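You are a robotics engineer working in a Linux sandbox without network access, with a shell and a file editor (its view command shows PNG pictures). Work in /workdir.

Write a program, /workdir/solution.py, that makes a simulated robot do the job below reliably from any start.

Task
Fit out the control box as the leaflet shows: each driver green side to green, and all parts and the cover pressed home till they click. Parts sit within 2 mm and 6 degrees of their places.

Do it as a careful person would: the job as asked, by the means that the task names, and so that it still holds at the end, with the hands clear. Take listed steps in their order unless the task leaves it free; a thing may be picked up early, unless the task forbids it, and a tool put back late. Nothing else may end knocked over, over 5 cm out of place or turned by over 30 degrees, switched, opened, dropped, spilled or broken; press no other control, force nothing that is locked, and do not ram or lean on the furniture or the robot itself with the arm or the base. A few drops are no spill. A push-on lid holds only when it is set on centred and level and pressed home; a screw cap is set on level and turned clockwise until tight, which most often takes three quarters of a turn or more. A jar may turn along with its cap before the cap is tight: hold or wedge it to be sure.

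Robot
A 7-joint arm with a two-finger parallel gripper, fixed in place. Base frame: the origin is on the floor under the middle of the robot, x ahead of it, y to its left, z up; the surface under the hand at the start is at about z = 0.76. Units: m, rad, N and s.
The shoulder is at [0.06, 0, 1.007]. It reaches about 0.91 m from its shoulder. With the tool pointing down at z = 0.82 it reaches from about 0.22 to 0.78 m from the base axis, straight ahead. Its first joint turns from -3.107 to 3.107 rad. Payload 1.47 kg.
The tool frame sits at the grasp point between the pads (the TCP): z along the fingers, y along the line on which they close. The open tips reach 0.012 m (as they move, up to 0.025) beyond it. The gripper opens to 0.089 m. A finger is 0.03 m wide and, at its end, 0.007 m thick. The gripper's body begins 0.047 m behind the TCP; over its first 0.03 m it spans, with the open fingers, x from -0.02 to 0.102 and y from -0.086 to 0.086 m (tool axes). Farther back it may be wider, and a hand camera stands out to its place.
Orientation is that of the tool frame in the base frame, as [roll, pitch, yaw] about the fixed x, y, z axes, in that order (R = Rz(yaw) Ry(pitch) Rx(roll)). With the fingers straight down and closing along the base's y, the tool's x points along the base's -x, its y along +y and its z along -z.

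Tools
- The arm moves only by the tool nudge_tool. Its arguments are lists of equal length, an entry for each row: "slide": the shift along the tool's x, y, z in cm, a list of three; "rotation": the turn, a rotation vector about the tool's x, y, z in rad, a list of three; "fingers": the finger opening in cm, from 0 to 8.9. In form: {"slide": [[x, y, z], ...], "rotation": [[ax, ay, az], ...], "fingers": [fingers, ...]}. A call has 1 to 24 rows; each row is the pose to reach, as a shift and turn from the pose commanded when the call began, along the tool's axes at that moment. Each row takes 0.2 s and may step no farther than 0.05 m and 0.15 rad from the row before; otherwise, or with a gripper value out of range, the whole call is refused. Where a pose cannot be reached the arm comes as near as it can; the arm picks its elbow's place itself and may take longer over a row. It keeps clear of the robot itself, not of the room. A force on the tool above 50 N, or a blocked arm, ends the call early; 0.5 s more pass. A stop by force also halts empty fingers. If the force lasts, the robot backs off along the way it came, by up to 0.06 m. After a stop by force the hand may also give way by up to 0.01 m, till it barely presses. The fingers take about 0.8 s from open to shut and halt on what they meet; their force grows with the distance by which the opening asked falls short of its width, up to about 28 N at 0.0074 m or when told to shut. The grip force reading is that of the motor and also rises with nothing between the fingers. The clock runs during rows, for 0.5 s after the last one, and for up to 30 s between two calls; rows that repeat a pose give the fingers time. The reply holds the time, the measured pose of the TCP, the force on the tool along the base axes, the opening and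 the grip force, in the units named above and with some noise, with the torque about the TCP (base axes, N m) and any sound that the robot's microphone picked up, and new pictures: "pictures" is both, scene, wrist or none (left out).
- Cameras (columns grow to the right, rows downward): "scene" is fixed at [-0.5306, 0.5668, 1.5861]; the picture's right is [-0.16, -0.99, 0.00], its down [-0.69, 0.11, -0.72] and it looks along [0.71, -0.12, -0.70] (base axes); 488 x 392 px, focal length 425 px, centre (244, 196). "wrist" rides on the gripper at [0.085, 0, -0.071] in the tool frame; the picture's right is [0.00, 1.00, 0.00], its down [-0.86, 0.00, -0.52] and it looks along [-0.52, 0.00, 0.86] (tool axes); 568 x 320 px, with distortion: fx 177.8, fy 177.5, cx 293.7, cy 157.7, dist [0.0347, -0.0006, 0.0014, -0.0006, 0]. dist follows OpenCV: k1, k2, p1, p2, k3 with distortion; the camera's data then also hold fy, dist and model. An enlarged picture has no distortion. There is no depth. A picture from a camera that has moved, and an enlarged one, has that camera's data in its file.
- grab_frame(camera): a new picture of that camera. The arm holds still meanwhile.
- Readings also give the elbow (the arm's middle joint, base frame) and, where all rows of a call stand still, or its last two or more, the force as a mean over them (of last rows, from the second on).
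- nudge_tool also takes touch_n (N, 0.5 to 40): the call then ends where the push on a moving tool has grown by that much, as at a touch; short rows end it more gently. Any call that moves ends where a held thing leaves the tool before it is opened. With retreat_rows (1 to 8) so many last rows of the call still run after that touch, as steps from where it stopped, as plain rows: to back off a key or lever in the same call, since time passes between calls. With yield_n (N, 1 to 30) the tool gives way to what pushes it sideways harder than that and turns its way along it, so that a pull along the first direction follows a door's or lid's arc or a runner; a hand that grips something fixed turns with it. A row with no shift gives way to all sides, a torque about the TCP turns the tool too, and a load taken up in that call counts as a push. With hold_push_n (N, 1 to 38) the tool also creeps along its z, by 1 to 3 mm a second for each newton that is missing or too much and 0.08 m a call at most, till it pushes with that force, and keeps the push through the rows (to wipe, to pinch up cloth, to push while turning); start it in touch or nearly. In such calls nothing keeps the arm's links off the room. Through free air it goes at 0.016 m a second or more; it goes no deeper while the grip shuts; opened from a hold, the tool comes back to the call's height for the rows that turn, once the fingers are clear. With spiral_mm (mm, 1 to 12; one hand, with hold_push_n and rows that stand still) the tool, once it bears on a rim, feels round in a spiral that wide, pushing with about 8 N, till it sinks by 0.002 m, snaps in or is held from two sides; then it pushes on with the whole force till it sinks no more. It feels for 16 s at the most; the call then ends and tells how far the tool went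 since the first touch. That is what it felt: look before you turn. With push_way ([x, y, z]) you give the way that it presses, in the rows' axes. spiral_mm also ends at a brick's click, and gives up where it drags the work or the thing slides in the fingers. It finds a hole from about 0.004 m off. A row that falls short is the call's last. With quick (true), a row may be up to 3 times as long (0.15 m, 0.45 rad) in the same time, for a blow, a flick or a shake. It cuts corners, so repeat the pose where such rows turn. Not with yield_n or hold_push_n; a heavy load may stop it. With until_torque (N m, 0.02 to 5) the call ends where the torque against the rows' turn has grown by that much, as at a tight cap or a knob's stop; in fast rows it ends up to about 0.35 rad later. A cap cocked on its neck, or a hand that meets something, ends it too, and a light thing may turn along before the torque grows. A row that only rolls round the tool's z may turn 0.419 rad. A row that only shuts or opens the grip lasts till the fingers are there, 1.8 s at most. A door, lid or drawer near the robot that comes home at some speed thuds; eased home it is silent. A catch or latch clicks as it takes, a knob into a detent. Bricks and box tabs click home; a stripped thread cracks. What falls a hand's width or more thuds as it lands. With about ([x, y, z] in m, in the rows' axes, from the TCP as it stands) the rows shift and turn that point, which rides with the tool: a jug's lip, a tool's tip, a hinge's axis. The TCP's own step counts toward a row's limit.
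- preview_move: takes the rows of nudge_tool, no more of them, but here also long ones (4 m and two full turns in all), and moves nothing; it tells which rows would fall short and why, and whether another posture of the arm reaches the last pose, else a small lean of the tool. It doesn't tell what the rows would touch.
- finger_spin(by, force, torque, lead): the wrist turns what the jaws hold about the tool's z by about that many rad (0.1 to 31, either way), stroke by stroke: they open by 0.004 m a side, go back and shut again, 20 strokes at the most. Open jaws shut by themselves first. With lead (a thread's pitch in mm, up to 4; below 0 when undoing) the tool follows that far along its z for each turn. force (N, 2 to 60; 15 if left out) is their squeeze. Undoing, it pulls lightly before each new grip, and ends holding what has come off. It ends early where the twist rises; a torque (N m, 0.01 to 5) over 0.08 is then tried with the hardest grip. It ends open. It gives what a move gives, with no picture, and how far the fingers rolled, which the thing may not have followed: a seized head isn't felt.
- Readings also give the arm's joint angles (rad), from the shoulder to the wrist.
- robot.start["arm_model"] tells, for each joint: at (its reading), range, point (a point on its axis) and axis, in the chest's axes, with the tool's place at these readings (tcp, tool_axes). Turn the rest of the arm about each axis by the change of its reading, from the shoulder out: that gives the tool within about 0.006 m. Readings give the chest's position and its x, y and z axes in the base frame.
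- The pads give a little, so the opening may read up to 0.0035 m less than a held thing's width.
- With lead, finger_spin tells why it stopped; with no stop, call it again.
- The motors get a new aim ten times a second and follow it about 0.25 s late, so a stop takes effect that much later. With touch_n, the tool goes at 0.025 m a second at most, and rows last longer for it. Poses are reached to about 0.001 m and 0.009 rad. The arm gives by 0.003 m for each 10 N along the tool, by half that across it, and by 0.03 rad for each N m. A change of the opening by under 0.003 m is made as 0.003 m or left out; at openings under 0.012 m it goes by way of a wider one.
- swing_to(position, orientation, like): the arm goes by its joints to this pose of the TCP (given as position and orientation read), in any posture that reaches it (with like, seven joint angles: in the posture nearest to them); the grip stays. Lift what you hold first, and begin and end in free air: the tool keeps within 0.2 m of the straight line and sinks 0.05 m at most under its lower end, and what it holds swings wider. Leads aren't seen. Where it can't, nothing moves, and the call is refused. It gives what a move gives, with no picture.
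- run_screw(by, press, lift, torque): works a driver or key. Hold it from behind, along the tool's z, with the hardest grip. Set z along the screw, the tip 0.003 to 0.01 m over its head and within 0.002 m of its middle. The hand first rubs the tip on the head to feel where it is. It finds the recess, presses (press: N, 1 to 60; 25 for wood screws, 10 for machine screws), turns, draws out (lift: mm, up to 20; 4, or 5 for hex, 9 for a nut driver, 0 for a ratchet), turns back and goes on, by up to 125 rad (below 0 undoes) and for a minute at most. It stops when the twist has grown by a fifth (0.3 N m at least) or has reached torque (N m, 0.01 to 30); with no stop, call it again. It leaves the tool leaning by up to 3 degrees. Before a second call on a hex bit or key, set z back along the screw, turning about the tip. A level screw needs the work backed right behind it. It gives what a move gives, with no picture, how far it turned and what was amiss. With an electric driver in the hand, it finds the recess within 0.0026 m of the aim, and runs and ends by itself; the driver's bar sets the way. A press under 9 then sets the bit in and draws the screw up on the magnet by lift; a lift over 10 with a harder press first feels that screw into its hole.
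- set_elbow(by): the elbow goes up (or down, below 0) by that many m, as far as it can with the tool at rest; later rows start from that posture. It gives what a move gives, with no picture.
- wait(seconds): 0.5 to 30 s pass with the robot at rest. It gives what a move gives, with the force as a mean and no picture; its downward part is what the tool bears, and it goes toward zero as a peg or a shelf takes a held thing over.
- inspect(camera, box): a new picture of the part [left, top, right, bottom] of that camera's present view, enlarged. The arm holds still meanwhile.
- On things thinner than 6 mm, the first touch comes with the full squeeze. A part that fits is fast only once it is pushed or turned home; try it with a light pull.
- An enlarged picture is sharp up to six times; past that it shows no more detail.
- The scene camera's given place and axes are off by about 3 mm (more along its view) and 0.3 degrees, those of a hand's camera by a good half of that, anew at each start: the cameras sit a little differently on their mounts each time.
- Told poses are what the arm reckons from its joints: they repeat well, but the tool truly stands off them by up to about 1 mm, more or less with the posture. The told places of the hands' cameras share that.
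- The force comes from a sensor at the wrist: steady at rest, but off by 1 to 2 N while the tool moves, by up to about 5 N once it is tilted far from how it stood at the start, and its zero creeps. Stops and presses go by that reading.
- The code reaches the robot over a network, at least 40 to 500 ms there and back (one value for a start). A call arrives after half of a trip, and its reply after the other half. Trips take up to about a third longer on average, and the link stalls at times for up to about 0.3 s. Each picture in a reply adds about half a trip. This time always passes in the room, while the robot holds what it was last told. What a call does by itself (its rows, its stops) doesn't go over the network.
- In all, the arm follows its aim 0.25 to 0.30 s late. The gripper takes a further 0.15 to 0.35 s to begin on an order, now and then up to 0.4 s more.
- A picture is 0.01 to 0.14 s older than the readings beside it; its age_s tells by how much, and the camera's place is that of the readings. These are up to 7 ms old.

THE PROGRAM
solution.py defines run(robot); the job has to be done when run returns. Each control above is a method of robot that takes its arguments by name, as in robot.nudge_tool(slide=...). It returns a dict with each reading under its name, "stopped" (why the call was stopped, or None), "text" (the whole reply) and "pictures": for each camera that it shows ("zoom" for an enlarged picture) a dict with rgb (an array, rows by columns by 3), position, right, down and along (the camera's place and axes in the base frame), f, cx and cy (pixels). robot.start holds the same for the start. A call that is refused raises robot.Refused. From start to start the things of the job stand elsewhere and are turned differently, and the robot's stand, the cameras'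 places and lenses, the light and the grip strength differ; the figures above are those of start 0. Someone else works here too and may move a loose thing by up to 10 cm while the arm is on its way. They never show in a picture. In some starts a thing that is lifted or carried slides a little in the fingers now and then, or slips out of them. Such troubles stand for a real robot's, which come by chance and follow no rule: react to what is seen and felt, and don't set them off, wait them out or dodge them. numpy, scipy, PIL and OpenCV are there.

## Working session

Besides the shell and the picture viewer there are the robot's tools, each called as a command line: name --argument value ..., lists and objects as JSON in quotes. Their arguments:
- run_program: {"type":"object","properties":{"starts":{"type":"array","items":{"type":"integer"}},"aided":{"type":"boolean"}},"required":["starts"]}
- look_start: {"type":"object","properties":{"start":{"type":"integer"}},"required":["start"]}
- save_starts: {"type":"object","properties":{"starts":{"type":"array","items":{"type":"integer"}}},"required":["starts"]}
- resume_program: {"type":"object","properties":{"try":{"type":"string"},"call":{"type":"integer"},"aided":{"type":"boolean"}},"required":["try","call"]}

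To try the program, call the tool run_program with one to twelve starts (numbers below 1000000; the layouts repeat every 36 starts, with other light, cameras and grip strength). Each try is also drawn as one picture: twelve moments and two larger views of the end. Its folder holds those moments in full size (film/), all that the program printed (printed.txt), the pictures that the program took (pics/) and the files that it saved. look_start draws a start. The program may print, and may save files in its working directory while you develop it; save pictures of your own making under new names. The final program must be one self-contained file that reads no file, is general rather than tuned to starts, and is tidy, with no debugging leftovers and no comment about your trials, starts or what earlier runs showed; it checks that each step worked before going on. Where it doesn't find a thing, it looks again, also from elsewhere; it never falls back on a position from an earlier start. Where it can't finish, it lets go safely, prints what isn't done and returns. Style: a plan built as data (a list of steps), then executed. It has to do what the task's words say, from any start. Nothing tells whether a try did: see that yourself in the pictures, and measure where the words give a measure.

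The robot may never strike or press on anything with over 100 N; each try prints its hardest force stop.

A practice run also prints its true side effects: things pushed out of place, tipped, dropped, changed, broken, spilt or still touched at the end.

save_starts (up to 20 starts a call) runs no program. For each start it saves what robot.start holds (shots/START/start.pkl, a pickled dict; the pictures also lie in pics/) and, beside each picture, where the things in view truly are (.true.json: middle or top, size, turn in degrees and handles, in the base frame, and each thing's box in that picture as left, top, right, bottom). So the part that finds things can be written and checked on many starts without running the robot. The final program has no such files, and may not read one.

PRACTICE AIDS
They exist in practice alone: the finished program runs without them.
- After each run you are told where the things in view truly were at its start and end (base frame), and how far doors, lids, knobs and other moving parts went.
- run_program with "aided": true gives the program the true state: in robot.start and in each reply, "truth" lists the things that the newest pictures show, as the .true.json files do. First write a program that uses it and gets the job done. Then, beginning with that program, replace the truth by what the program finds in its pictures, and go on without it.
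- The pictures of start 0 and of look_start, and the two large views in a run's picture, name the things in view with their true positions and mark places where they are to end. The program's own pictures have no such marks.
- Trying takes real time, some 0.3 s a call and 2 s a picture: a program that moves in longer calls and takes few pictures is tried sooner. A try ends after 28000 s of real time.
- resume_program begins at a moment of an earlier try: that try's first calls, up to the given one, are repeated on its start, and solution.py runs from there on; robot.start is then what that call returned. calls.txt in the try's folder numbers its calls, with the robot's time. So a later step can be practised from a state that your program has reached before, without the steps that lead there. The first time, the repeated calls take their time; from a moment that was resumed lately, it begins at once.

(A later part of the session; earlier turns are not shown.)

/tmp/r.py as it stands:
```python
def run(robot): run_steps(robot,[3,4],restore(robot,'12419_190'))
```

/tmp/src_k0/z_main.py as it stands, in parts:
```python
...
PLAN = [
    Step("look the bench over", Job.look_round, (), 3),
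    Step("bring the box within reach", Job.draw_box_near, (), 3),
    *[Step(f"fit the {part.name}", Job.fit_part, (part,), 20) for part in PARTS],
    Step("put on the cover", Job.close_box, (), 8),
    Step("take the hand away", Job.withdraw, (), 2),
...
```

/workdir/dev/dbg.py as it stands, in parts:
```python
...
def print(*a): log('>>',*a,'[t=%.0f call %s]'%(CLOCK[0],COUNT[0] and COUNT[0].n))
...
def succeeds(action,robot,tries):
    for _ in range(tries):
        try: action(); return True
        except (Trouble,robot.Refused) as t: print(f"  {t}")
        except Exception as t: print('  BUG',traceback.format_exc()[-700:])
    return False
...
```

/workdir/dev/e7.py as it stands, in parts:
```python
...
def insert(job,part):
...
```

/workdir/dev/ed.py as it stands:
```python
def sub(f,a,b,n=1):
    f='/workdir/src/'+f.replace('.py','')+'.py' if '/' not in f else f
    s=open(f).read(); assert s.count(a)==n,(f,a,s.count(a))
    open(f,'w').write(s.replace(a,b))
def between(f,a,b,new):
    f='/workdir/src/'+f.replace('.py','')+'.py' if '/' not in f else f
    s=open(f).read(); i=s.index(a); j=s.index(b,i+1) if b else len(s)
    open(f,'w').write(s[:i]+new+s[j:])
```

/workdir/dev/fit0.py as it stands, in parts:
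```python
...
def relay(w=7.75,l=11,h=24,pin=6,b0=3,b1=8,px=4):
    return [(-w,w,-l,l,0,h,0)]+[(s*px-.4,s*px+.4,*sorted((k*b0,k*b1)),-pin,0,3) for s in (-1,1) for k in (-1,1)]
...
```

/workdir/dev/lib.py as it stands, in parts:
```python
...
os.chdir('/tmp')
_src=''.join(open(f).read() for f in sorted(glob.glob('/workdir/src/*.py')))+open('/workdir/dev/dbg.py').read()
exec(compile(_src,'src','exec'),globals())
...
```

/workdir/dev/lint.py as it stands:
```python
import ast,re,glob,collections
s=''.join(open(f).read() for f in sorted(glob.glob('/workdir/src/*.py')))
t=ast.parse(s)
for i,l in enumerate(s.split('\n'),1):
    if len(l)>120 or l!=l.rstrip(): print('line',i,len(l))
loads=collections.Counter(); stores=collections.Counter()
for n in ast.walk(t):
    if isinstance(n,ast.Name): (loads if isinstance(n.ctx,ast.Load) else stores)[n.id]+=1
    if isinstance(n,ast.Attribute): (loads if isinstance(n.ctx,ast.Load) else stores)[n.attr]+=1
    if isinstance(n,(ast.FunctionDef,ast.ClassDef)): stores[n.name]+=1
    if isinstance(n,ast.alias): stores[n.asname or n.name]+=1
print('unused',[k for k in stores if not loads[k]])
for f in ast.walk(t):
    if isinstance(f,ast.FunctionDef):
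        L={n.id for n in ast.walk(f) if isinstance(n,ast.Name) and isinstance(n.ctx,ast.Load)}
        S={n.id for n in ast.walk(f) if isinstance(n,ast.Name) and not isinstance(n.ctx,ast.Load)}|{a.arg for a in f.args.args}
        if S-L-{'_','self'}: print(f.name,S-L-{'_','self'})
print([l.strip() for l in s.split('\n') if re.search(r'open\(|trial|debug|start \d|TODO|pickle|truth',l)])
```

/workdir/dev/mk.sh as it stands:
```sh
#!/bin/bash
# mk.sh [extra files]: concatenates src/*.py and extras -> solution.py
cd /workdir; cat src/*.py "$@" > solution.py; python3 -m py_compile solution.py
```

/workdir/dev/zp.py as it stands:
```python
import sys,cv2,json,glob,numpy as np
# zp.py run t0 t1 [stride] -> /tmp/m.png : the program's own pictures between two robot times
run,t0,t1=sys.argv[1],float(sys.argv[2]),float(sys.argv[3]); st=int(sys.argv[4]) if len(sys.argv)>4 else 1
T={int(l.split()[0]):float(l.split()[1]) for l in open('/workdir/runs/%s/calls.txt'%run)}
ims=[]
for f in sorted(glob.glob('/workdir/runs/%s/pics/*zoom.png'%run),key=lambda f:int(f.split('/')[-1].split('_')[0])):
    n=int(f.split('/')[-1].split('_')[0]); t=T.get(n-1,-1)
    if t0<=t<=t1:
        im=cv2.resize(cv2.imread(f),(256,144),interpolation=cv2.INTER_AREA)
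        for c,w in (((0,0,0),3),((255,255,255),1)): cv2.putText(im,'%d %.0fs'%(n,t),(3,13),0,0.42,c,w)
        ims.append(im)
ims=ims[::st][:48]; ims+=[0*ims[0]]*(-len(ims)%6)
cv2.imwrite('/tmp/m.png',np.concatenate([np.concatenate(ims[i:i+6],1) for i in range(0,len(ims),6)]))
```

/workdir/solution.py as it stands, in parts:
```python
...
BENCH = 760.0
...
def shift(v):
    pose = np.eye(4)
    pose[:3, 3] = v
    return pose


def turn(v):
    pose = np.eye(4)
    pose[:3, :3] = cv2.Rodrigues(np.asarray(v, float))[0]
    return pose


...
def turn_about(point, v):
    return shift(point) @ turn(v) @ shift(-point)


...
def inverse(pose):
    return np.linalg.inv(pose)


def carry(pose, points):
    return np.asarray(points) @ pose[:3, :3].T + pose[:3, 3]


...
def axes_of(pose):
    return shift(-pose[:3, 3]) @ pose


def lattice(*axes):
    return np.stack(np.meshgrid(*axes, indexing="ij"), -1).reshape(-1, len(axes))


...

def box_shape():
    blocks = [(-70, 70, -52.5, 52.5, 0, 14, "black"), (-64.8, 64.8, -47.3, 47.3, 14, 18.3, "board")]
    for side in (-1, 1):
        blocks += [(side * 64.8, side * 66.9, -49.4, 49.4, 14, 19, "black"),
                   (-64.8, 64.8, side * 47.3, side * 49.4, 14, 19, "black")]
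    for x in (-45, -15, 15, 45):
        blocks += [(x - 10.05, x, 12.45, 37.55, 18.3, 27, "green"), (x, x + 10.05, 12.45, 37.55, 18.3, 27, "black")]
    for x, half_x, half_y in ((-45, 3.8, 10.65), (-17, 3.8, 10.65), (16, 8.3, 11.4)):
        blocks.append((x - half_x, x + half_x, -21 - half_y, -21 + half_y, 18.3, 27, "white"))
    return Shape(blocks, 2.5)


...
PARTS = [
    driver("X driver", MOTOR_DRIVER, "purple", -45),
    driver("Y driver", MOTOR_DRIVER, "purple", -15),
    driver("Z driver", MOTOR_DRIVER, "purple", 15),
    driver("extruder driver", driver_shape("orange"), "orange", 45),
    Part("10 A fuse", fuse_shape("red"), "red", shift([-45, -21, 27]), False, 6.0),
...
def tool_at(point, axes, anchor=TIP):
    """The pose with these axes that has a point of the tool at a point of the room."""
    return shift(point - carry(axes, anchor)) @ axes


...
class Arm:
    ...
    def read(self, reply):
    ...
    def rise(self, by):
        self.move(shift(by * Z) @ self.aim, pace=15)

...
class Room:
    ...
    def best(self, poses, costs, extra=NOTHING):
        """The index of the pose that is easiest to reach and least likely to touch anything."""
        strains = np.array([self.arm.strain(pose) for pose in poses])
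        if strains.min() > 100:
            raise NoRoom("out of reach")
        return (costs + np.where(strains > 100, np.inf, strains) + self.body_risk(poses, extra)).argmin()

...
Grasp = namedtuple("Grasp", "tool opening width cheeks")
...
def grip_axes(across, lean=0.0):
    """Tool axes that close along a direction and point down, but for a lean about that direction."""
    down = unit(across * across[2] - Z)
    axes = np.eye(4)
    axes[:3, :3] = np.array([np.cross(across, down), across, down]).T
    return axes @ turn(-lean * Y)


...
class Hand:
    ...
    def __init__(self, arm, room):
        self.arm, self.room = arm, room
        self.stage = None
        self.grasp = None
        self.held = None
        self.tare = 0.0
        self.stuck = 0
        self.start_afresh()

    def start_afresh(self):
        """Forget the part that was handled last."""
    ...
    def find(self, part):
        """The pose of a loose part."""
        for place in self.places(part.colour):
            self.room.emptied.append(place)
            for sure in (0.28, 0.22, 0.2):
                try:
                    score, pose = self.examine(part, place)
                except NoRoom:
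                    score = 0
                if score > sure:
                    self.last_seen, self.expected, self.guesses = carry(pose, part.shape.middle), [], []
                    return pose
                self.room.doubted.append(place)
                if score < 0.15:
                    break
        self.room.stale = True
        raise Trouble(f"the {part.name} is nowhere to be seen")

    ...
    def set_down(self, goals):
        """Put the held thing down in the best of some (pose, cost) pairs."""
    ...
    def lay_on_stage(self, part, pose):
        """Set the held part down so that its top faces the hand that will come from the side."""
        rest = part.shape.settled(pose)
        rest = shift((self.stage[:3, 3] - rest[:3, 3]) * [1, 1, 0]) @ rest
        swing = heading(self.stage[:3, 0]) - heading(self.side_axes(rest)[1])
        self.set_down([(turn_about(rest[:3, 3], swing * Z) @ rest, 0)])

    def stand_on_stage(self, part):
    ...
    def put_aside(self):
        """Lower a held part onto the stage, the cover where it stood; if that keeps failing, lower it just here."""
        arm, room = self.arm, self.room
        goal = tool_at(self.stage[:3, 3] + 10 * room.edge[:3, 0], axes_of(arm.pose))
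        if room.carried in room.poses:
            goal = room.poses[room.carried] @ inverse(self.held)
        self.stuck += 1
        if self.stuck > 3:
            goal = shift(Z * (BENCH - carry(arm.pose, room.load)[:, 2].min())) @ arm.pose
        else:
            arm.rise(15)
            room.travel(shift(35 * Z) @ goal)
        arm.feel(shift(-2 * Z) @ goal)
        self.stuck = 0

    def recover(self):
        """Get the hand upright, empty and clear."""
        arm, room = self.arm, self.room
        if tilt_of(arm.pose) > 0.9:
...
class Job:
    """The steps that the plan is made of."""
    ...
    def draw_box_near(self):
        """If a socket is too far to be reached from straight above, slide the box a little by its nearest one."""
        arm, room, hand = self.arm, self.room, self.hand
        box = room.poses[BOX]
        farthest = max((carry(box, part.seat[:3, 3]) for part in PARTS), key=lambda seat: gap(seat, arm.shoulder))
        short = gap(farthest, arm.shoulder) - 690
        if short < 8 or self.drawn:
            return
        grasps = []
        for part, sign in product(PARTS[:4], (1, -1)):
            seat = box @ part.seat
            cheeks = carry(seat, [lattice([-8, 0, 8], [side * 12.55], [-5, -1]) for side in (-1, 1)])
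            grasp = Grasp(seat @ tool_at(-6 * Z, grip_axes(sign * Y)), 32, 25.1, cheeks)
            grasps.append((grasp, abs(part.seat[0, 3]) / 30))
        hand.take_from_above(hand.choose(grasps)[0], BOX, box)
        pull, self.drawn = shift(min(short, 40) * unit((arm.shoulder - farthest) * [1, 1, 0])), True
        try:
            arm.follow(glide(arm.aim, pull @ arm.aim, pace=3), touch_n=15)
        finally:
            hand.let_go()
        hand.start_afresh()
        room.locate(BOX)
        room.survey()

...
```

```bash
cd /workdir; cat dev/dbg.py; cat dev/full.py; cat dev/b.sh; cat dev/r.py
```

```text
import pickle,time,functools,os,glob as _glob
np.set_printoptions(precision=2,suppress=True,linewidth=200)
GAIN=[1.]; LOG=open('log.txt','w'); PICS=[]; T0=time.time(); TRUTH={}; DATA=[]; CLOCK=[0]; COUNT=[None]; CUR=[None]
def log(*a): __builtins__['print'](*a,file=LOG) if isinstance(__builtins__,dict) else __builtins__.print(*a,file=LOG); LOG.flush()
def print(*a): log('>>',*a,'[t=%.0f call %s]'%(CLOCK[0],COUNT[0] and COUNT[0].n))
_vi=View.__init__
def _init(self,picture,*k): _vi(self,picture,*k); self.pic={**picture,'gain':k[2]}
View.__init__=_init
def _overlay(v,things,around,size,out=200,label=''):
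    im=(v.rgb[...,::-1]*255).clip(0,255).astype(np.uint8)
    c=v.project(around); h=size/2*v.focal/np.linalg.norm(around-v.eye); sc=out/2/h
    M=np.array([[sc,0,out/2-sc*c[0]],[0,sc,out/2-sc*c[1]]]); im=cv2.warpAffine(im,M,(out,out),flags=cv2.INTER_CUBIC)
    for sh,p in things:
        for q in v.project(visible_edges(v,sh,p)[0]): cv2.circle(im,tuple(int(x) for x in np.round((M@[*q,1])*4)),2,(255,255,0),-1,cv2.LINE_AA,2)
    cv2.putText(im,'%d %s'%(len(PICS),label),(3,14),0,0.45,(0,0,0),3); cv2.putText(im,'%d %s'%(len(PICS),label),(3,14),0,0.45,(255,255,255),1)
    PICS.append(im)
def _save():
    for k in range(0,len(PICS),40):
        P=PICS[k:k+40]; P=P+[np.zeros_like(P[0])]*(-len(P)%8)
        cv2.imwrite('ov%d.png'%(k//40),np.concatenate([np.concatenate(P[i:i+8],1) for i in range(0,len(P),8)]))
    np.save('ov.npy',np.array(PICS))
def _desc(p): return '%s tilt %.0f head %.0f'%(p[:3,3].round(0),np.degrees(np.arccos(np.clip(p[2,2],-1,1))),np.degrees(heading(p[:3,0] if abs(p[2,2])>.7 else p[:3,2])))
def _wrap(cls,name,after=None):
    f=getattr(cls,name)
    @functools.wraps(f)
    def g(self,*a,**k):
        r=f(self,*a,**k)
        if after: after(self,r,*a,**k)
        else: log('  ',name)
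        return r
    setattr(cls,name,g)
_read=Arm.read
def _rd(self,r):
    s=_read(self,r); tx=r.get('text',''); CLOCK[0]=r['clock']
    snd=[l for l in tx.split('\n') if 'heard' in l]
    if (s and 'as much as was asked' not in s) or (snd and 'snap' not in snd[0]): log('     STOP',s and s[:70],snd,'tip',self.tip.round(0),'F',self.force,'w',self.width)
    return s
Arm.read=_rd
NM={'purple':'motor driver','orange':'extruder driver','red':'ten-amp fuse','yellow':'twenty-amp fuse','blue':'bed relay'}
def _true(name,point):
    C=[t for t in TRUTH.get('t',[]) if t['name']==name]
    return min(C,key=lambda t:np.linalg.norm(np.array(t['centre'])*1000-point)) if C else None
_fp=find_pose
def find_pose(shape,views,near,things,expected,guesses):
    r=_fp(shape,views,near,things,expected,guesses); _keep(dict(kind='pose',shape=shape,views=views,near=near,things=things,expected=expected,truth=TRUTH.get('t',[]),result=r)); return r
def _keep(d):
    with open('data.pkl','ab') as f: _P(f).dump(d)
def _ex(self,r,part,near):
    e=''
    if r[1] is not None:
        mid=carry(r[1],part.shape.middle); t=_true(NM[part.colour],mid)
        if t:
            d=mid-np.array(t['centre'])*1000; dt=np.degrees(np.arccos(np.clip(r[1][2,2],-1,1)))-t['tilt']
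            e='err %.1f,%.0f'%(np.linalg.norm(d),dt)+(' WRONG' if (np.linalg.norm(d)>4 or abs(dt)>7) and r[0]>.28 else '')
        _overlay(self.fresh[1],[(part.shape,r[1])],mid,56,label='%.2f'%r[0])
    log('  examine',near.round(0),'%.2f'%r[0],_desc(r[1]) if r[1] is not None else '',e,'pic',len(PICS)-1)
_wrap(Hand,'examine',_ex)
def _ch(s,r,o):
    g,c=r
    if isinstance(g,Shove): log('   shove %.1f tip'%c,carry(g.tool,TIP).round(0),'z',g.tool[:3,2].round(2),'cam %.1f open %d'%(heading(g.tool[:3,0]),g.opening),g.push.round(0),'risk %.1f %.1f %.1f'%(s.finger_risk(g.tool[None],[g.opening])[0],s.room.body_risk([g.tool])[0],s.room.overhang_risk([g.tool])[0]))
    elif g: log('   grasp %.1f tip'%c,carry(g.tool,TIP).round(0),'z',g.tool[:3,2].round(2),'cam %.1f open %.0f/%.0f cov %.2f strain %.1f'%(heading(g.tool[:3,0]),g.opening,g.width,coverage(g.tool,g.cheeks),s.arm.strain(g.tool)),'risk %.1f %.1f'%(s.finger_risk(g.tool[None],[g.opening])[0],s.room.body_risk([g.tool])[0]),'%.1f'%s.room.overhang_risk([g.tool])[0])
_wrap(Hand,'choose',_ch)
_wrap(Hand,'lift_alone',lambda s,r:log('   weight %.2f'%(s.tare-s.arm.force[2])))
_wrap(Hand,'shove',lambda s,r,part,pose,*a:log('   SHOVE',pose[:3,3].round(0),'->',s.last_seen.round(0),'z',s.arm.pose[:3,2].round(2)))
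_fe=Arm.feel
def _feel(self,goal,*a,**k):
    r=_fe(self,goal,*a,**k); d=self.pose[2,3]-goal[2,3]
    if d>7: log('     early touch %.1f'%d,self.force)
    return r
Arm.feel=_feel
_wrap(Hand,'close_on',lambda s,r,*a,**k:log('   gripped w %.1f held'%s.arm.width,s.held[:3,3].round(1)))
_wrap(Hand,'choose_stage',lambda s,r:log('stage',s.stage[:3,3].round(0),'head %.2f'%heading(s.stage[:3,0]),'edge',s.room.edge[:3,3].round(0),'cover',s.room.poses[COVER][:3,3].round(0),'box',s.room.poses[BOX][:3,3].round(0),'mount',s.arm.mount[:3,3].round(1)))
_wrap(Room,'survey'); _wrap(Hand,'put_aside')
def _loc(s,r,shape):
    t=_true('control box' if shape is BOX else 'fan cover',r[:3,3]); v=LAST[-1]
    log('  located',_desc(r),t and (t['centre'],t['yaw']),'sup %.2f'%support(shape,r,LAST[-2:],1.5),'pic',len(PICS)); _overlay(v,[(shape,r)],carry(r,shape.middle),200)
    _keep(dict(kind='locate',shape=shape,views=LAST[-3:],result=r,truth=t))
_wrap(Room,'locate',_loc)
_look=Arm.look; LAST=[]
def _lk(self,*a,**k):
    v=_look(self,*a,**k); LAST.append(v); del LAST[:-4]; return v
Arm.look=_lk
_sh=Hand.see_held
def _see(self):
    h0=self.held.copy(); shape=self.room.carried; r=_sh(self)
    pose=self.arm.pose@self.held; d=inverse(h0)@self.held
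    t=CUR[0] and _true(NM[CUR[0]],pose[:3,3]); e=''
    if t: e='tilt %.1f/%.0f err %s'%(np.degrees(np.arccos(pose[2,2])),t['tilt'],(carry(pose,shape.middle)-np.array(t['centre'])*1000).round(0))
    log('   held %.2f d'%support(shape,pose,LAST[-1:]),d[:3,3].round(1),np.degrees(turn_vector(d)).round(1),e,'pic',len(PICS))
    _keep(dict(kind='held',shape=shape,view=LAST[-1],tool=self.arm.pose,before=h0,after=self.held,width=self.grasp.width,truth=t))
    _overlay(LAST[-1],[(shape,pose)],carry(pose,shape.middle),48 if shape is not COVER else 200)
    return r
Hand.see_held=_see
_sb=Job.see_box
def _seeb(self,views,*a,**k):
    b0=self.room.poses[BOX].copy(); r=_sb(self,views,*a,**k)
    d=inverse(b0)@self.room.poses[BOX]; log('   box',r,'%.2f'%support(BOX,self.room.poses[BOX],views,1),'d',d[:3,3].round(1),np.degrees(turn_vector(d)).round(1))
    if not r: v=views[-1]; _overlay(v,[(BOX,self.room.poses[BOX])],v.eye+v.pose[:3,2]*(785-v.eye[2])/v.pose[2,2],125)
    return r
Job.see_box=_seeb
_bd=Arm.bear_down; TR=[]
def _b(self,*a):
    r=_bd(self,*a); TR.append((self.tip[2],self.force[2],np.hypot(*self.force[:2]))); return r
Arm.bear_down=_b
_pr=Arm.press
def _p(self,*a,**k):
    TR.clear(); z=self.tip[2]; r=None
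    try: r=_pr(self,*a,**k); return r
    finally: log('   press',r and (r[0],round(r[1],1)),'z0 %.1f'%z,' '.join('%.1f@%.0f'%(z-t[0],t[1]) for t in TR),'side %.0f'%max([t[2] for t in TR]+[0]))
Arm.press=_p
_to=Job.touch_off
def _t(self,part,seat):
    h=self.hand.held.copy(); _to(self,part,seat); log('   rim d',(inverse(h)@self.hand.held)[:3,3].round(1))
Job.touch_off=_t
def _si(s,r,part):
    seat=s.room.poses[BOX]@part.seat; t=_true(NM[part.colour],seat[:3,3])
    log('   sits',r,'share %.2f sup %.2f'%(colour_shares(part.shape,seat,LAST[-1],part.colour)[0],support(part.shape,seat,LAST[-1:],1)),t and (np.array(t['centre'])*1000-carry(seat,part.shape.middle)).round(0),'pic',len(PICS)); _overlay(LAST[-1],[(part.shape,seat)],carry(seat,part.shape.middle),50)
_wrap(Job,'sits',_si)
# ---- checkpoints
_SH={'LEAFLET':LEAFLET,'CRADLE':CRADLE,'BOX':BOX,'TRAY':TRAY,'COVER':COVER,**{'P%d'%k:p.shape for k,p in enumerate(PARTS)}}
class Counter:
    def __init__(s,robot,n=0): s._r=robot; s.n=n; s.start=robot.start; s.Refused=robot.Refused; COUNT[0]=s
    def __getattr__(s,name):
        f=getattr(s._r,name)
        def g(**k):
            s.n+=1; r=f(**k)
            if name=='inspect':
                TRUTH['t']=r.get('truth',[])
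                for t in TRUTH['t']:
                    if t['name'] not in ('extruder driver','ten-amp fuse','twenty-amp fuse','bed relay','control box','antistatic holder','test cradle clamp','control box leaflet','solder reel','test cradle')+('fan cover',)*bool(CUR[0]): continue
                    c=np.array(t['centre'])*1000; o=TRUTH.get(t['name']); TRUTH[t['name']]=c
                    if o is not None and np.linalg.norm(c-o)>2.5 and t['name']!=NM.get(CUR[0]): log('     MOVED',t['name'],o,'->',c,'call',s.n)
            return r
        return g
class _P(pickle.Pickler):
    def persistent_id(s,o):
        if isinstance(o,Counter): return 'robot'
        if isinstance(o,Shape): return next((k for k,v in _SH.items() if v is o),None) or ('shape',o.blocks)
        if isinstance(o,Part): return ('part',[p.name for p in PARTS].index(o.name))
        if isinstance(o,Shove): return None
        if isinstance(o,Grasp): return ('grasp',tuple(o))
        if isinstance(o,View): return ('view',o.pic,(o.told,o.pose,o.others),getattr(o,'clear',np.zeros(0)).astype(np.float16))
class _U(pickle.Unpickler):
    def persistent_load(s,i):
        if i=='robot': return COUNT[0]
        if isinstance(i,str): return _SH[i]
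        if i[0]=='shape': return Shape(i[1],50)
        if i[0]=='part': return PARTS[i[1]]
        if i[0]=='grasp': return Grasp(*i[1])
        v=View(i[1],i[2][0],np.eye(4),i[1].get('gain',GAIN[0]),i[2][2]); v.pose=i[2][1]; v.clear=i[3].astype(np.float32); return v
CKID='%05d'%(hash((time.time(),os.getpid()))%100000)
def checkpoint(job,tag):
    d={n:{k:v for k,v in vars(o).items() if k not in('arm','room','hand')} for n,o in dict(job=job,arm=job.arm,room=job.room,hand=job.hand).items()}
    os.makedirs('/workdir/ck',exist_ok=True)
    _P(open('/workdir/ck/%s_%d_%s.pkl'%(CKID,job.arm.robot.n,tag),'wb')).dump(d); log('== ck %s_%d'%(CKID,job.arm.robot.n))
def restore(robot,key):
    Counter(robot,int(key.split('_')[1])); d=_U(open(_glob.glob('/workdir/ck/%s_*'%key)[0],'rb')).load()
    job=Job.__new__(Job); job.arm=Arm.__new__(Arm); job.room=Room.__new__(Room); job.hand=Hand.__new__(Hand)
    for n,o in dict(job=job,arm=job.arm,room=job.room,hand=job.hand).items(): vars(o).update(d[n])
    job.hand.shoved=job.hand.shoved if isinstance(job.hand.shoved,list) else []; job.room.overhangs=getattr(job.room,'overhangs',{}); job.closed=getattr(job,'closed',False); job.hand.expected=getattr(job.hand,'expected',[]); job.hand.guesses=getattr(job.hand,'guesses',[]); job.room.arm=job.hand.arm=job.arm; job.hand.room=job.room
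    return job
def run_steps(robot,steps,job=None):
    job=job or Job(Counter(robot))
    try:
        for k in steps:
            step=PLAN[k]; print(step.name); CUR[0]=step.arguments and step.arguments[0].colour
            for _ in range(step.tries):
                if k>1: checkpoint(job,str(k))
                if succeeds(lambda: step.action(job,*step.arguments),robot,1): break
                succeeds(job.recover,robot,4)
            else: print('GAVE UP'); break
        import resource; print('END cpu %.0f rss %d'%(time.process_time(),resource.getrusage(0).ru_maxrss/1000),[resource.getrlimit(k) for k in (resource.RLIMIT_AS,resource.RLIMIT_CPU,resource.RLIMIT_DATA)])
    finally: _save()
    return job
import traceback
def succeeds(action,robot,tries):
    for _ in range(tries):
        try: action(); return True
        except (Trouble,robot.Refused) as t: print(f"  {t}")
        except Exception as t: print('  BUG',traceback.format_exc()[-700:])
    return False
_nu=Arm.nudge
def _nudge(self,poses,pressing=False,**o):
    r=None
    try: r=_nu(self,poses,pressing,**o); return r
    finally:
        m=inverse(poses[-1])@self.pose
        if r is not True and not pressing and self.width>0.5*(self.opening==0) and (np.linalg.norm(m[:3,3])>4 or np.linalg.norm(turn_vector(m))>.05): log('     SHORT %.0f %.2f'%(np.linalg.norm(m[:3,3]),np.linalg.norm(turn_vector(m))),'q',self.joints,'twist %.2f'%self.wrist(self.pose)[1],'tip',self.tip.round(0),'call',COUNT[0].n)
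Arm.nudge=_nudge
_un=Arm.untangle
def _unt(self):
    q=self.joints.copy(); _un(self)
    if np.abs(q-self.joints).max()>.01: log('     UNTANGLE',q,'->',self.joints)
Arm.untangle=_unt
_tr=Room.travel; _fo=Arm.follow; HI=[0]
def _trav(self,goal):
    if not self.carried: return _tr(self,goal)
    HI[0]=0; t=time.process_time()
    try: _tr(self,goal)
    finally:
        if HI[0]>110: log('     carried up to %.0f cpu %.1f'%(HI[0],time.process_time()-t))
def _fol(self,poses,**k):
    HI[0]=max([HI[0]]+[carry(p,TIP)[2]-BENCH for p in poses]); return _fo(self,poses,**k)
Room.travel=_trav; Arm.follow=_fol
_tv=Room.travel
def _tv2(self,goal):
    try: _tv(self,goal)
    except Trouble as t:
        if 'left the tool' not in str(t):
            log('     travel to',carry(goal,TIP).round(0),'z',goal[:3,2].round(2),'cam %.1f'%heading(goal[:3,0]),'risk %.1f'%self.body_risk([goal])[0],'stopped at',self.arm.tip.round(0),'z',self.arm.pose[:3,2].round(2),'cam %.1f'%heading(self.arm.pose[:3,0]),'risk %.1f'%self.body_risk([self.arm.pose])[0],'q',self.arm.joints,'call',COUNT[0].n,'over %.1f'%self.overhang_risk([self.arm.pose])[0])
        raise
Room.travel=_tv2

_no=Room.note_overhang
def _note(self,shape,corners):
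    _no(self,shape,corners); t=_true('control box leaflet' if shape is LEAFLET else 'test cradle clamp',corners.mean(0))
    log('  overhang',corners.mean(0).round(0),t and (t['centre'],t.get('yaw')))
Room.note_overhang=_note
def _ss(s,r,pose):
    if r is not pose: log('     SIDESTEP',carry(pose,TIP).round(0),(r-pose)[:3,3].round(0))
_wrap(Room,'sidestep',_ss)
def run(robot): run_steps(robot,range(len(PLAN)))
#!/bin/bash
bash /workdir/dev/brief.sh "$@" | cut -c1-150 | grep -v "examine.* 0.0[0-9] " | grep -v "^[A-Za-z0-9 ]*\[t=" | grep -v ">>   stopped in row" | sed 's/stopped in row [0-9]*: the held thing left the tool; the commanded pose is */DROP /'
def mess(job,odd,swing):
    arm,room,hand=job.arm,job.room,job.hand
    pose=room.locate(COVER); log('MESS')
    G=[g for g,c in job.tumbled_grasps(pose) if (abs(g.tool[:3,1]@pose[:3,0])>.7)==odd]
    hand.take_from_above(G[room.best([g.tool for g in G],[0]*len(G))],COVER,pose); arm.rise(60)
    middle,across=carry(pose,COVER.middle),arm.pose[:3,1]
    turned=COVER.settled(turn_about(middle,np.pi/2*across*np.sign(np.cross(across,Z)@arm.pose[:3,2]))@pose)
    to=np.array([610,-150,0])-middle*[1,1,0]
    hand.set_down([(shift(to)@turn_about(middle,a*Z)@turned,3*abs(wrap(heading(turned[:3,2])+a-swing))) for a in np.arange(-8,8)*np.pi/8])
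    room.poses[COVER]=shift([640,-100,760])
_fg=Job.fan_grasp; TESTS=[(False,-1.6),(True,-1.0)]
def _f(self,pose):
    if TESTS:
        mess(self,*TESTS.pop(0)); self.mishaps=0; raise Trouble('test tumble')
    return _fg(self,pose)
Job.fan_grasp=_f
def run(robot): run_steps(robot,[9,10],restore(robot,'36140_828'))
```

```bash
cd /workdir; python3 dev/zp.py 066_start33 1060 1200 1
```

```text
(no output)
```

View /tmp/m.png

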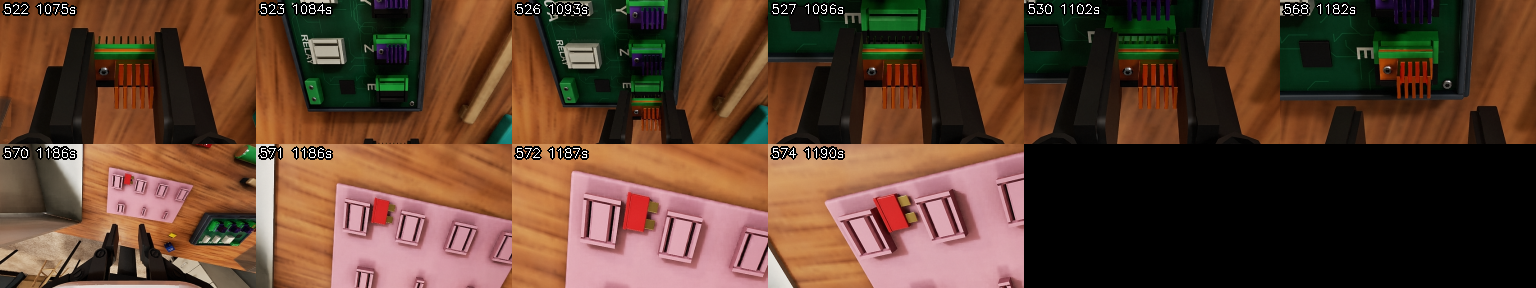

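View /workdir/runs/066_start33/film.png

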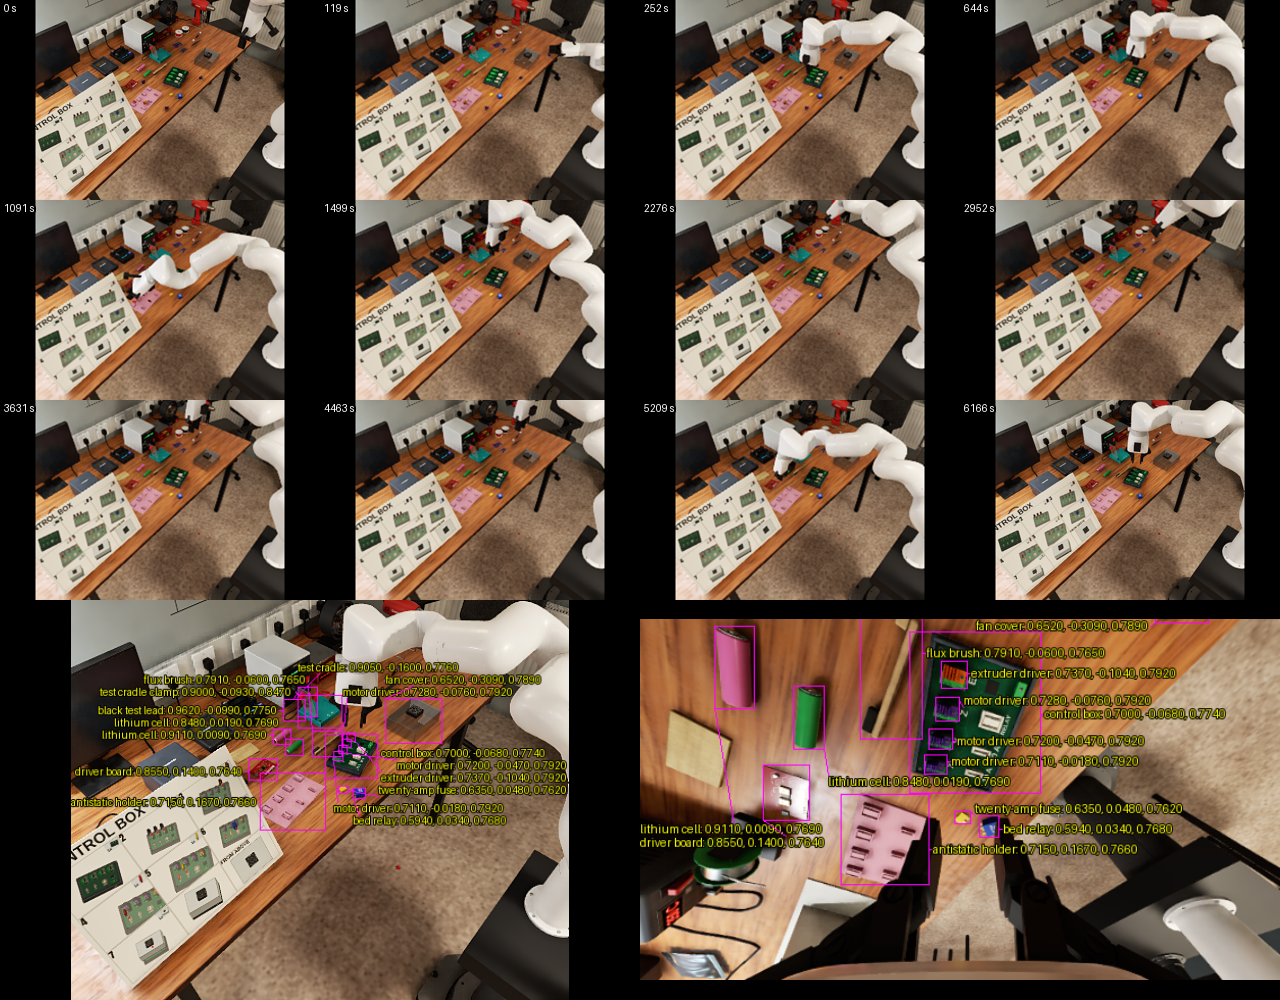

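```bash
cd /workdir; python3 dev/zp.py 066_start33 1186 1420 1
```

```text
(no output)
```

View /tmp/m.png

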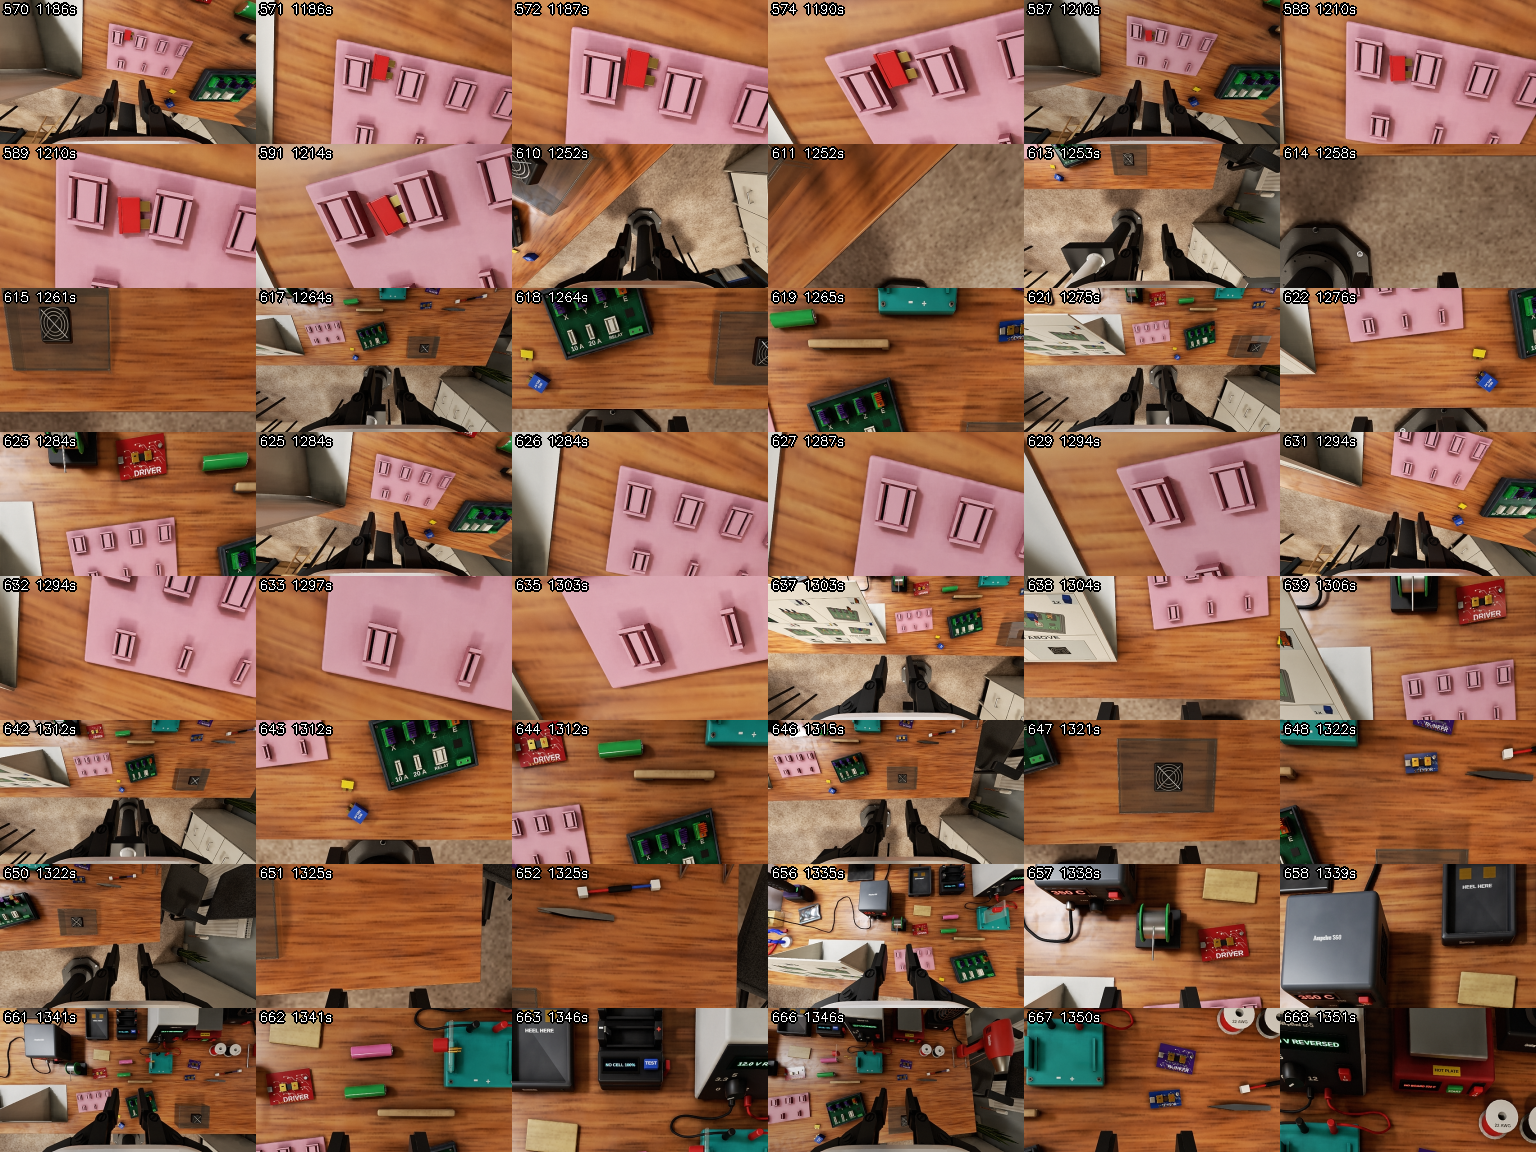

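```bash
cd /workdir; python3 dev/zp.py 066_start33 0 760 4
```

```text
(no output)
```

View /tmp/m.png

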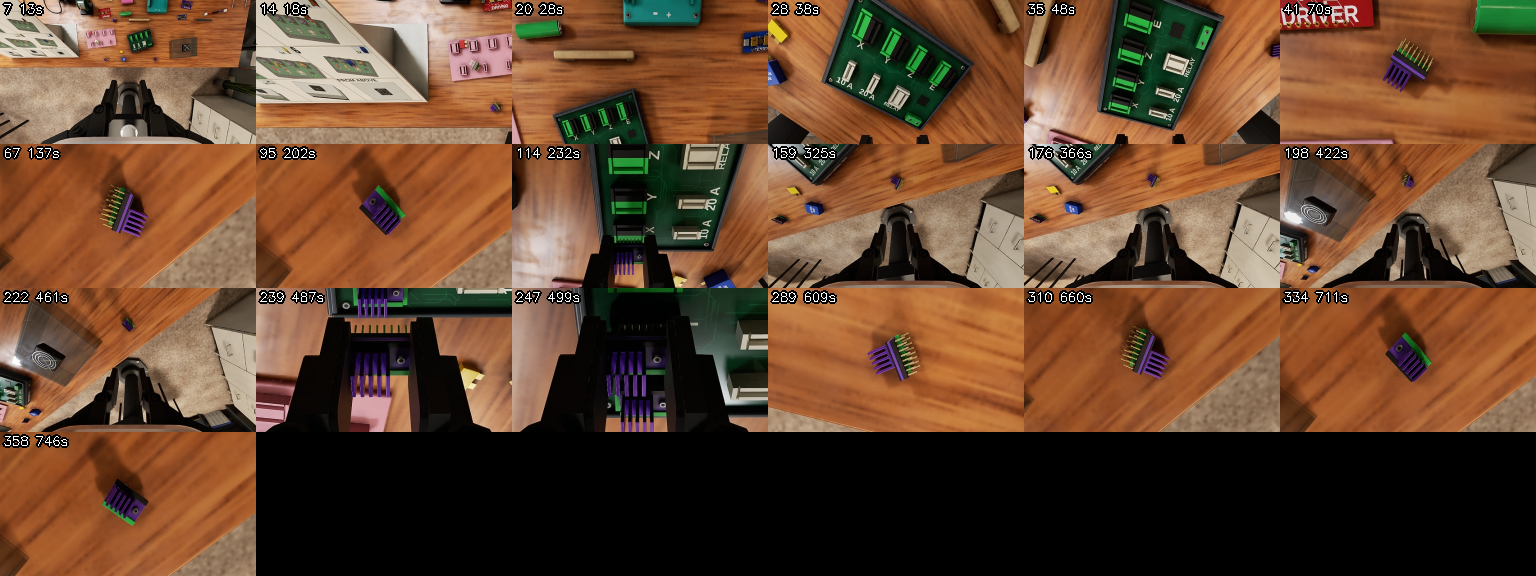

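```bash
cd /workdir; cat dev/ed.py; cat > /tmp/e1.py <<'EOF'
import sys; sys.path.insert(0,'/workdir/dev')
from ed import *
sub('b_shapes','''def box_shape():
''','''# The middles and half sizes of the sockets: four for drivers, two for fuses and one for the relay.
SOCKETS = [(x, 25, 10.05, 12.55) for x in (-45, -15, 15, 45)]
SOCKETS += [(-45, -21, 3.8, 10.65), (-17, -21, 3.8, 10.65), (16, -21, 8.3, 11.4)]


def box_shape():
''')
sub('b_shapes','''    for x in (-45, -15, 15, 45):
        blocks += [(x - 10.05, x, 12.45, 37.55, 18.3, 27, "green"), (x, x + 10.05, 12.45, 37.55, 18.3, 27, "black")]
    for x, half_x, half_y in ((-45, 3.8, 10.65), (-17, 3.8, 10.65), (16, 8.3, 11.4)):
        blocks.append((x - half_x, x + half_x, -21 - half_y, -21 + half_y, 18.3, 27, "white"))
''','''    for x, y, a, b in SOCKETS[:4]:
        blocks += [(x - a, x, y - b, y + b, 18.3, 27, "green"), (x, x + a, y - b, y + b, 18.3, 27, "black")]
    blocks += [(x - a, x + a, y - b, y + b, 18.3, 27, "white") for x, y, a, b in SOCKETS[4:]]
''')
sub('g_job','''slide the box a little by its nearest one."""''','''slide the box a little by a nearer one."""''')
sub('g_job','''        for part, sign in product(PARTS[:4], (1, -1)):
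            seat = box @ part.seat
            cheeks = carry(seat, [lattice([-8, 0, 8], [side * 12.55], [-5, -1]) for side in (-1, 1)])
            grasp = Grasp(seat @ tool_at(-6 * Z, grip_axes(sign * Y)), 32, 25.1, cheeks)
            grasps.append((grasp, abs(part.seat[0, 3]) / 30))
''','''        for (x, y, half_x, half_y), sign in product(SOCKETS, (1, -1)):
            seat = box @ shift([x, y, 27])
            cheeks = carry(seat, [lattice([-half_x, 0, half_x], [side * half_y], [-5, -1]) for side in (-1, 1)])
            grasp = Grasp(seat @ tool_at(-6 * Z, grip_axes(sign * Y)), 2 * half_y + 7, 2 * half_y, cheeks)
            grasps.append((grasp, abs(x) / 30 + 20 / half_x))
''')
sub('f_hand','''so that its top faces the hand that will come from the side."""''','''so that its top faces the hand that will come from the side, if the arm can."""''')
sub('f_hand','''        self.set_down([(turn_about(rest[:3, 3], swing * Z) @ rest, 0)])
''','''        self.set_down([(turn_about(rest[:3, 3], (swing + off) * Z) @ rest, 200 * bool(off))
                       for off in np.arange(8) * np.pi / 4])
''')
sub('f_hand','''        goal = tool_at(self.stage[:3, 3] + 10 * room.edge[:3, 0], axes_of(arm.pose))
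        if room.carried in room.poses:
            goal = room.poses[room.carried] @ inverse(self.held)
        self.stuck += 1
        if self.stuck > 3:
            goal = shift(Z * (BENCH - carry(arm.pose, room.load)[:, 2].min())) @ arm.pose
        else:
            arm.rise(15)
''','''        self.stuck += 1
        if self.stuck > 3:
            goal = shift(Z * (BENCH - carry(arm.pose, room.load)[:, 2].min())) @ arm.pose
        else:
            if room.carried in room.poses:
                goal = room.poses[room.carried] @ inverse(self.held)
            else:
                spot, swings = self.stage[:3, 3] + 10 * room.edge[:3, 0], np.arange(-8, 8) * np.pi / 8
                goals = [tool_at(spot, turn(swing * Z) @ axes_of(arm.pose)) for swing in swings]
                goal = goals[room.best(goals, np.abs(swings))]
            arm.rise(15)
''')
sub('f_hand','''        self.stuck = 0
        self.start_afresh()
''','''        self.stuck = self.vain_searches = 0
        self.start_afresh()
''')
sub('f_hand','''        """The pose of a loose part."""
''','''        """The pose of a loose part."""
        self.vain_searches += 1
''')
sub('f_hand','''self.last_seen, self.expected, self.guesses = carry(pose, part.shape.middle), [], []
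''','''self.last_seen, self.expected, self.guesses = carry(pose, part.shape.middle), [], []
                    self.vain_searches = 0
''')
between('z_main','def run(robot):',None,'') if False else None
s=open('/workdir/src/z_main.py').read()
s=s[:s.index('def run(robot):')]+'''def carry_out(step, job, robot):
    """Try a step, with a recovery after each mishap, unless a part stays lost; tells whether it went through."""
    for _ in range(step.tries):
        if succeeds(lambda: step.action(job, *step.arguments), robot, 1):
            return True
        if job.hand.vain_searches > 5:
            break
        succeeds(job.recover, robot, 4)
    return False


def run(robot):
    job = Job(robot)
    for index, step in enumerate(PLAN):
        print(step.name)
        if not carry_out(step, job, robot):
            succeeds(job.withdraw, robot, 2)
            print("Not done:", "; ".join(left.name for left in PLAN[index:-1]))
            return
    print("The control box is fitted out and closed.")
'''
open('/workdir/src/z_main.py','w').write(s)
EOF
python3 /tmp/e1.py; python3 - <<'EOF'
s=open('/workdir/dev/dbg.py').read()
s=s.replace("                succeeds(job.recover,robot,4)\n            else: print('GAVE UP'); break","                if job.hand.vain_searches>2: print('LOST'); return job\n                succeeds(job.recover,robot,4)\n            else: print('GAVE UP'); break")
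s=s.replace("job.hand.shoved=job.hand.shoved if","job.hand.vain_searches=0; job.hand.shoved=job.hand.shoved if")
open('/workdir/dev/dbg.py','w').write(s)
EOF
bash dev/mk.sh; python3 dev/lint.py; diff solution.py old/clean_066.py | head -150
```

```text
def sub(f,a,b,n=1):
    f='/workdir/src/'+f.replace('.py','')+'.py' if '/' not in f else f
    s=open(f).read(); assert s.count(a)==n,(f,a,s.count(a))
    open(f,'w').write(s.replace(a,b))
def between(f,a,b,new):
    f='/workdir/src/'+f.replace('.py','')+'.py' if '/' not in f else f
    s=open(f).read(); i=s.index(a); j=s.index(b,i+1) if b else len(s)
    open(f,'w').write(s[:i]+new+s[j:])
unused ['run', '__init__', '_']
[]
207,211d206
< # The middles and half sizes of the sockets: four for drivers, two for fuses and one for the relay.
< SOCKETS = [(x, 25, 10.05, 12.55) for x in (-45, -15, 15, 45)]
< SOCKETS += [(-45, -21, 3.8, 10.65), (-17, -21, 3.8, 10.65), (16, -21, 8.3, 11.4)]
< 
< 
217,219c212,215
<     for x, y, a, b in SOCKETS[:4]:
<         blocks += [(x - a, x, y - b, y + b, 18.3, 27, "green"), (x, x + a, y - b, y + b, 18.3, 27, "black")]
<     blocks += [(x - a, x + a, y - b, y + b, 18.3, 27, "white") for x, y, a, b in SOCKETS[4:]]
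---
>     for x in (-45, -15, 15, 45):
>         blocks += [(x - 10.05, x, 12.45, 37.55, 18.3, 27, "green"), (x, x + 10.05, 12.45, 37.55, 18.3, 27, "black")]
>     for x, half_x, half_y in ((-45, 3.8, 10.65), (-17, 3.8, 10.65), (16, 8.3, 11.4)):
>         blocks.append((x - half_x, x + half_x, -21 - half_y, -21 + half_y, 18.3, 27, "white"))
1450c1446
<         self.stuck = self.vain_searches = 0
---
>         self.stuck = 0
1504d1499
<         self.vain_searches += 1
1514d1508
<                     self.vain_searches = 0
1799c1793
<         """Set the held part down so that its top faces the hand that will come from the side, if the arm can."""
---
>         """Set the held part down so that its top faces the hand that will come from the side."""
1803,1804c1797
<         self.set_down([(turn_about(rest[:3, 3], (swing + off) * Z) @ rest, 200 * bool(off))
<                        for off in np.arange(8) * np.pi / 4])
---
>         self.set_down([(turn_about(rest[:3, 3], swing * Z) @ rest, 0)])
1874a1868,1870
>         goal = tool_at(self.stage[:3, 3] + 10 * room.edge[:3, 0], axes_of(arm.pose))
>         if room.carried in room.poses:
>             goal = room.poses[room.carried] @ inverse(self.held)
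1879,1884d1874
<             if room.carried in room.poses:
<                 goal = room.poses[room.carried] @ inverse(self.held)
<             else:
<                 spot, swings = self.stage[:3, 3] + 10 * room.edge[:3, 0], np.arange(-8, 8) * np.pi / 8
<                 goals = [tool_at(spot, turn(swing * Z) @ axes_of(arm.pose)) for swing in swings]
<                 goal = goals[room.best(goals, np.abs(swings))]
1940c1930
<         """If a socket is too far to be reached from straight above, slide the box a little by a nearer one."""
---
>         """If a socket is too far to be reached from straight above, slide the box a little by its nearest one."""
1948,1952c1938,1942
<         for (x, y, half_x, half_y), sign in product(SOCKETS, (1, -1)):
<             seat = box @ shift([x, y, 27])
<             cheeks = carry(seat, [lattice([-half_x, 0, half_x], [side * half_y], [-5, -1]) for side in (-1, 1)])
<             grasp = Grasp(seat @ tool_at(-6 * Z, grip_axes(sign * Y)), 2 * half_y + 7, 2 * half_y, cheeks)
<             grasps.append((grasp, abs(x) / 30 + 20 / half_x))
---
>         for part, sign in product(PARTS[:4], (1, -1)):
>             seat = box @ part.seat
>             cheeks = carry(seat, [lattice([-8, 0, 8], [side * 12.55], [-5, -1]) for side in (-1, 1)])
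>             grasp = Grasp(seat @ tool_at(-6 * Z, grip_axes(sign * Y)), 32, 25.1, cheeks)
>             grasps.append((grasp, abs(part.seat[0, 3]) / 30))
2194,2204d2183
< def carry_out(step, job, robot):
<     """Try a step, with a recovery after each mishap, unless a part stays lost; tells whether it went through."""
<     for _ in range(step.tries):
<         if succeeds(lambda: step.action(job, *step.arguments), robot, 1):
<             return True
<         if job.hand.vain_searches > 5:
<             break
<         succeeds(job.recover, robot, 4)
<     return False
< 
< 
2209c2188,2192
<         if not carry_out(step, job, robot):
---
>         for _ in range(step.tries):
>             if succeeds(lambda: step.action(job, *step.arguments), robot, 1):
>                 break
>             succeeds(job.recover, robot, 4)
>         else:
```

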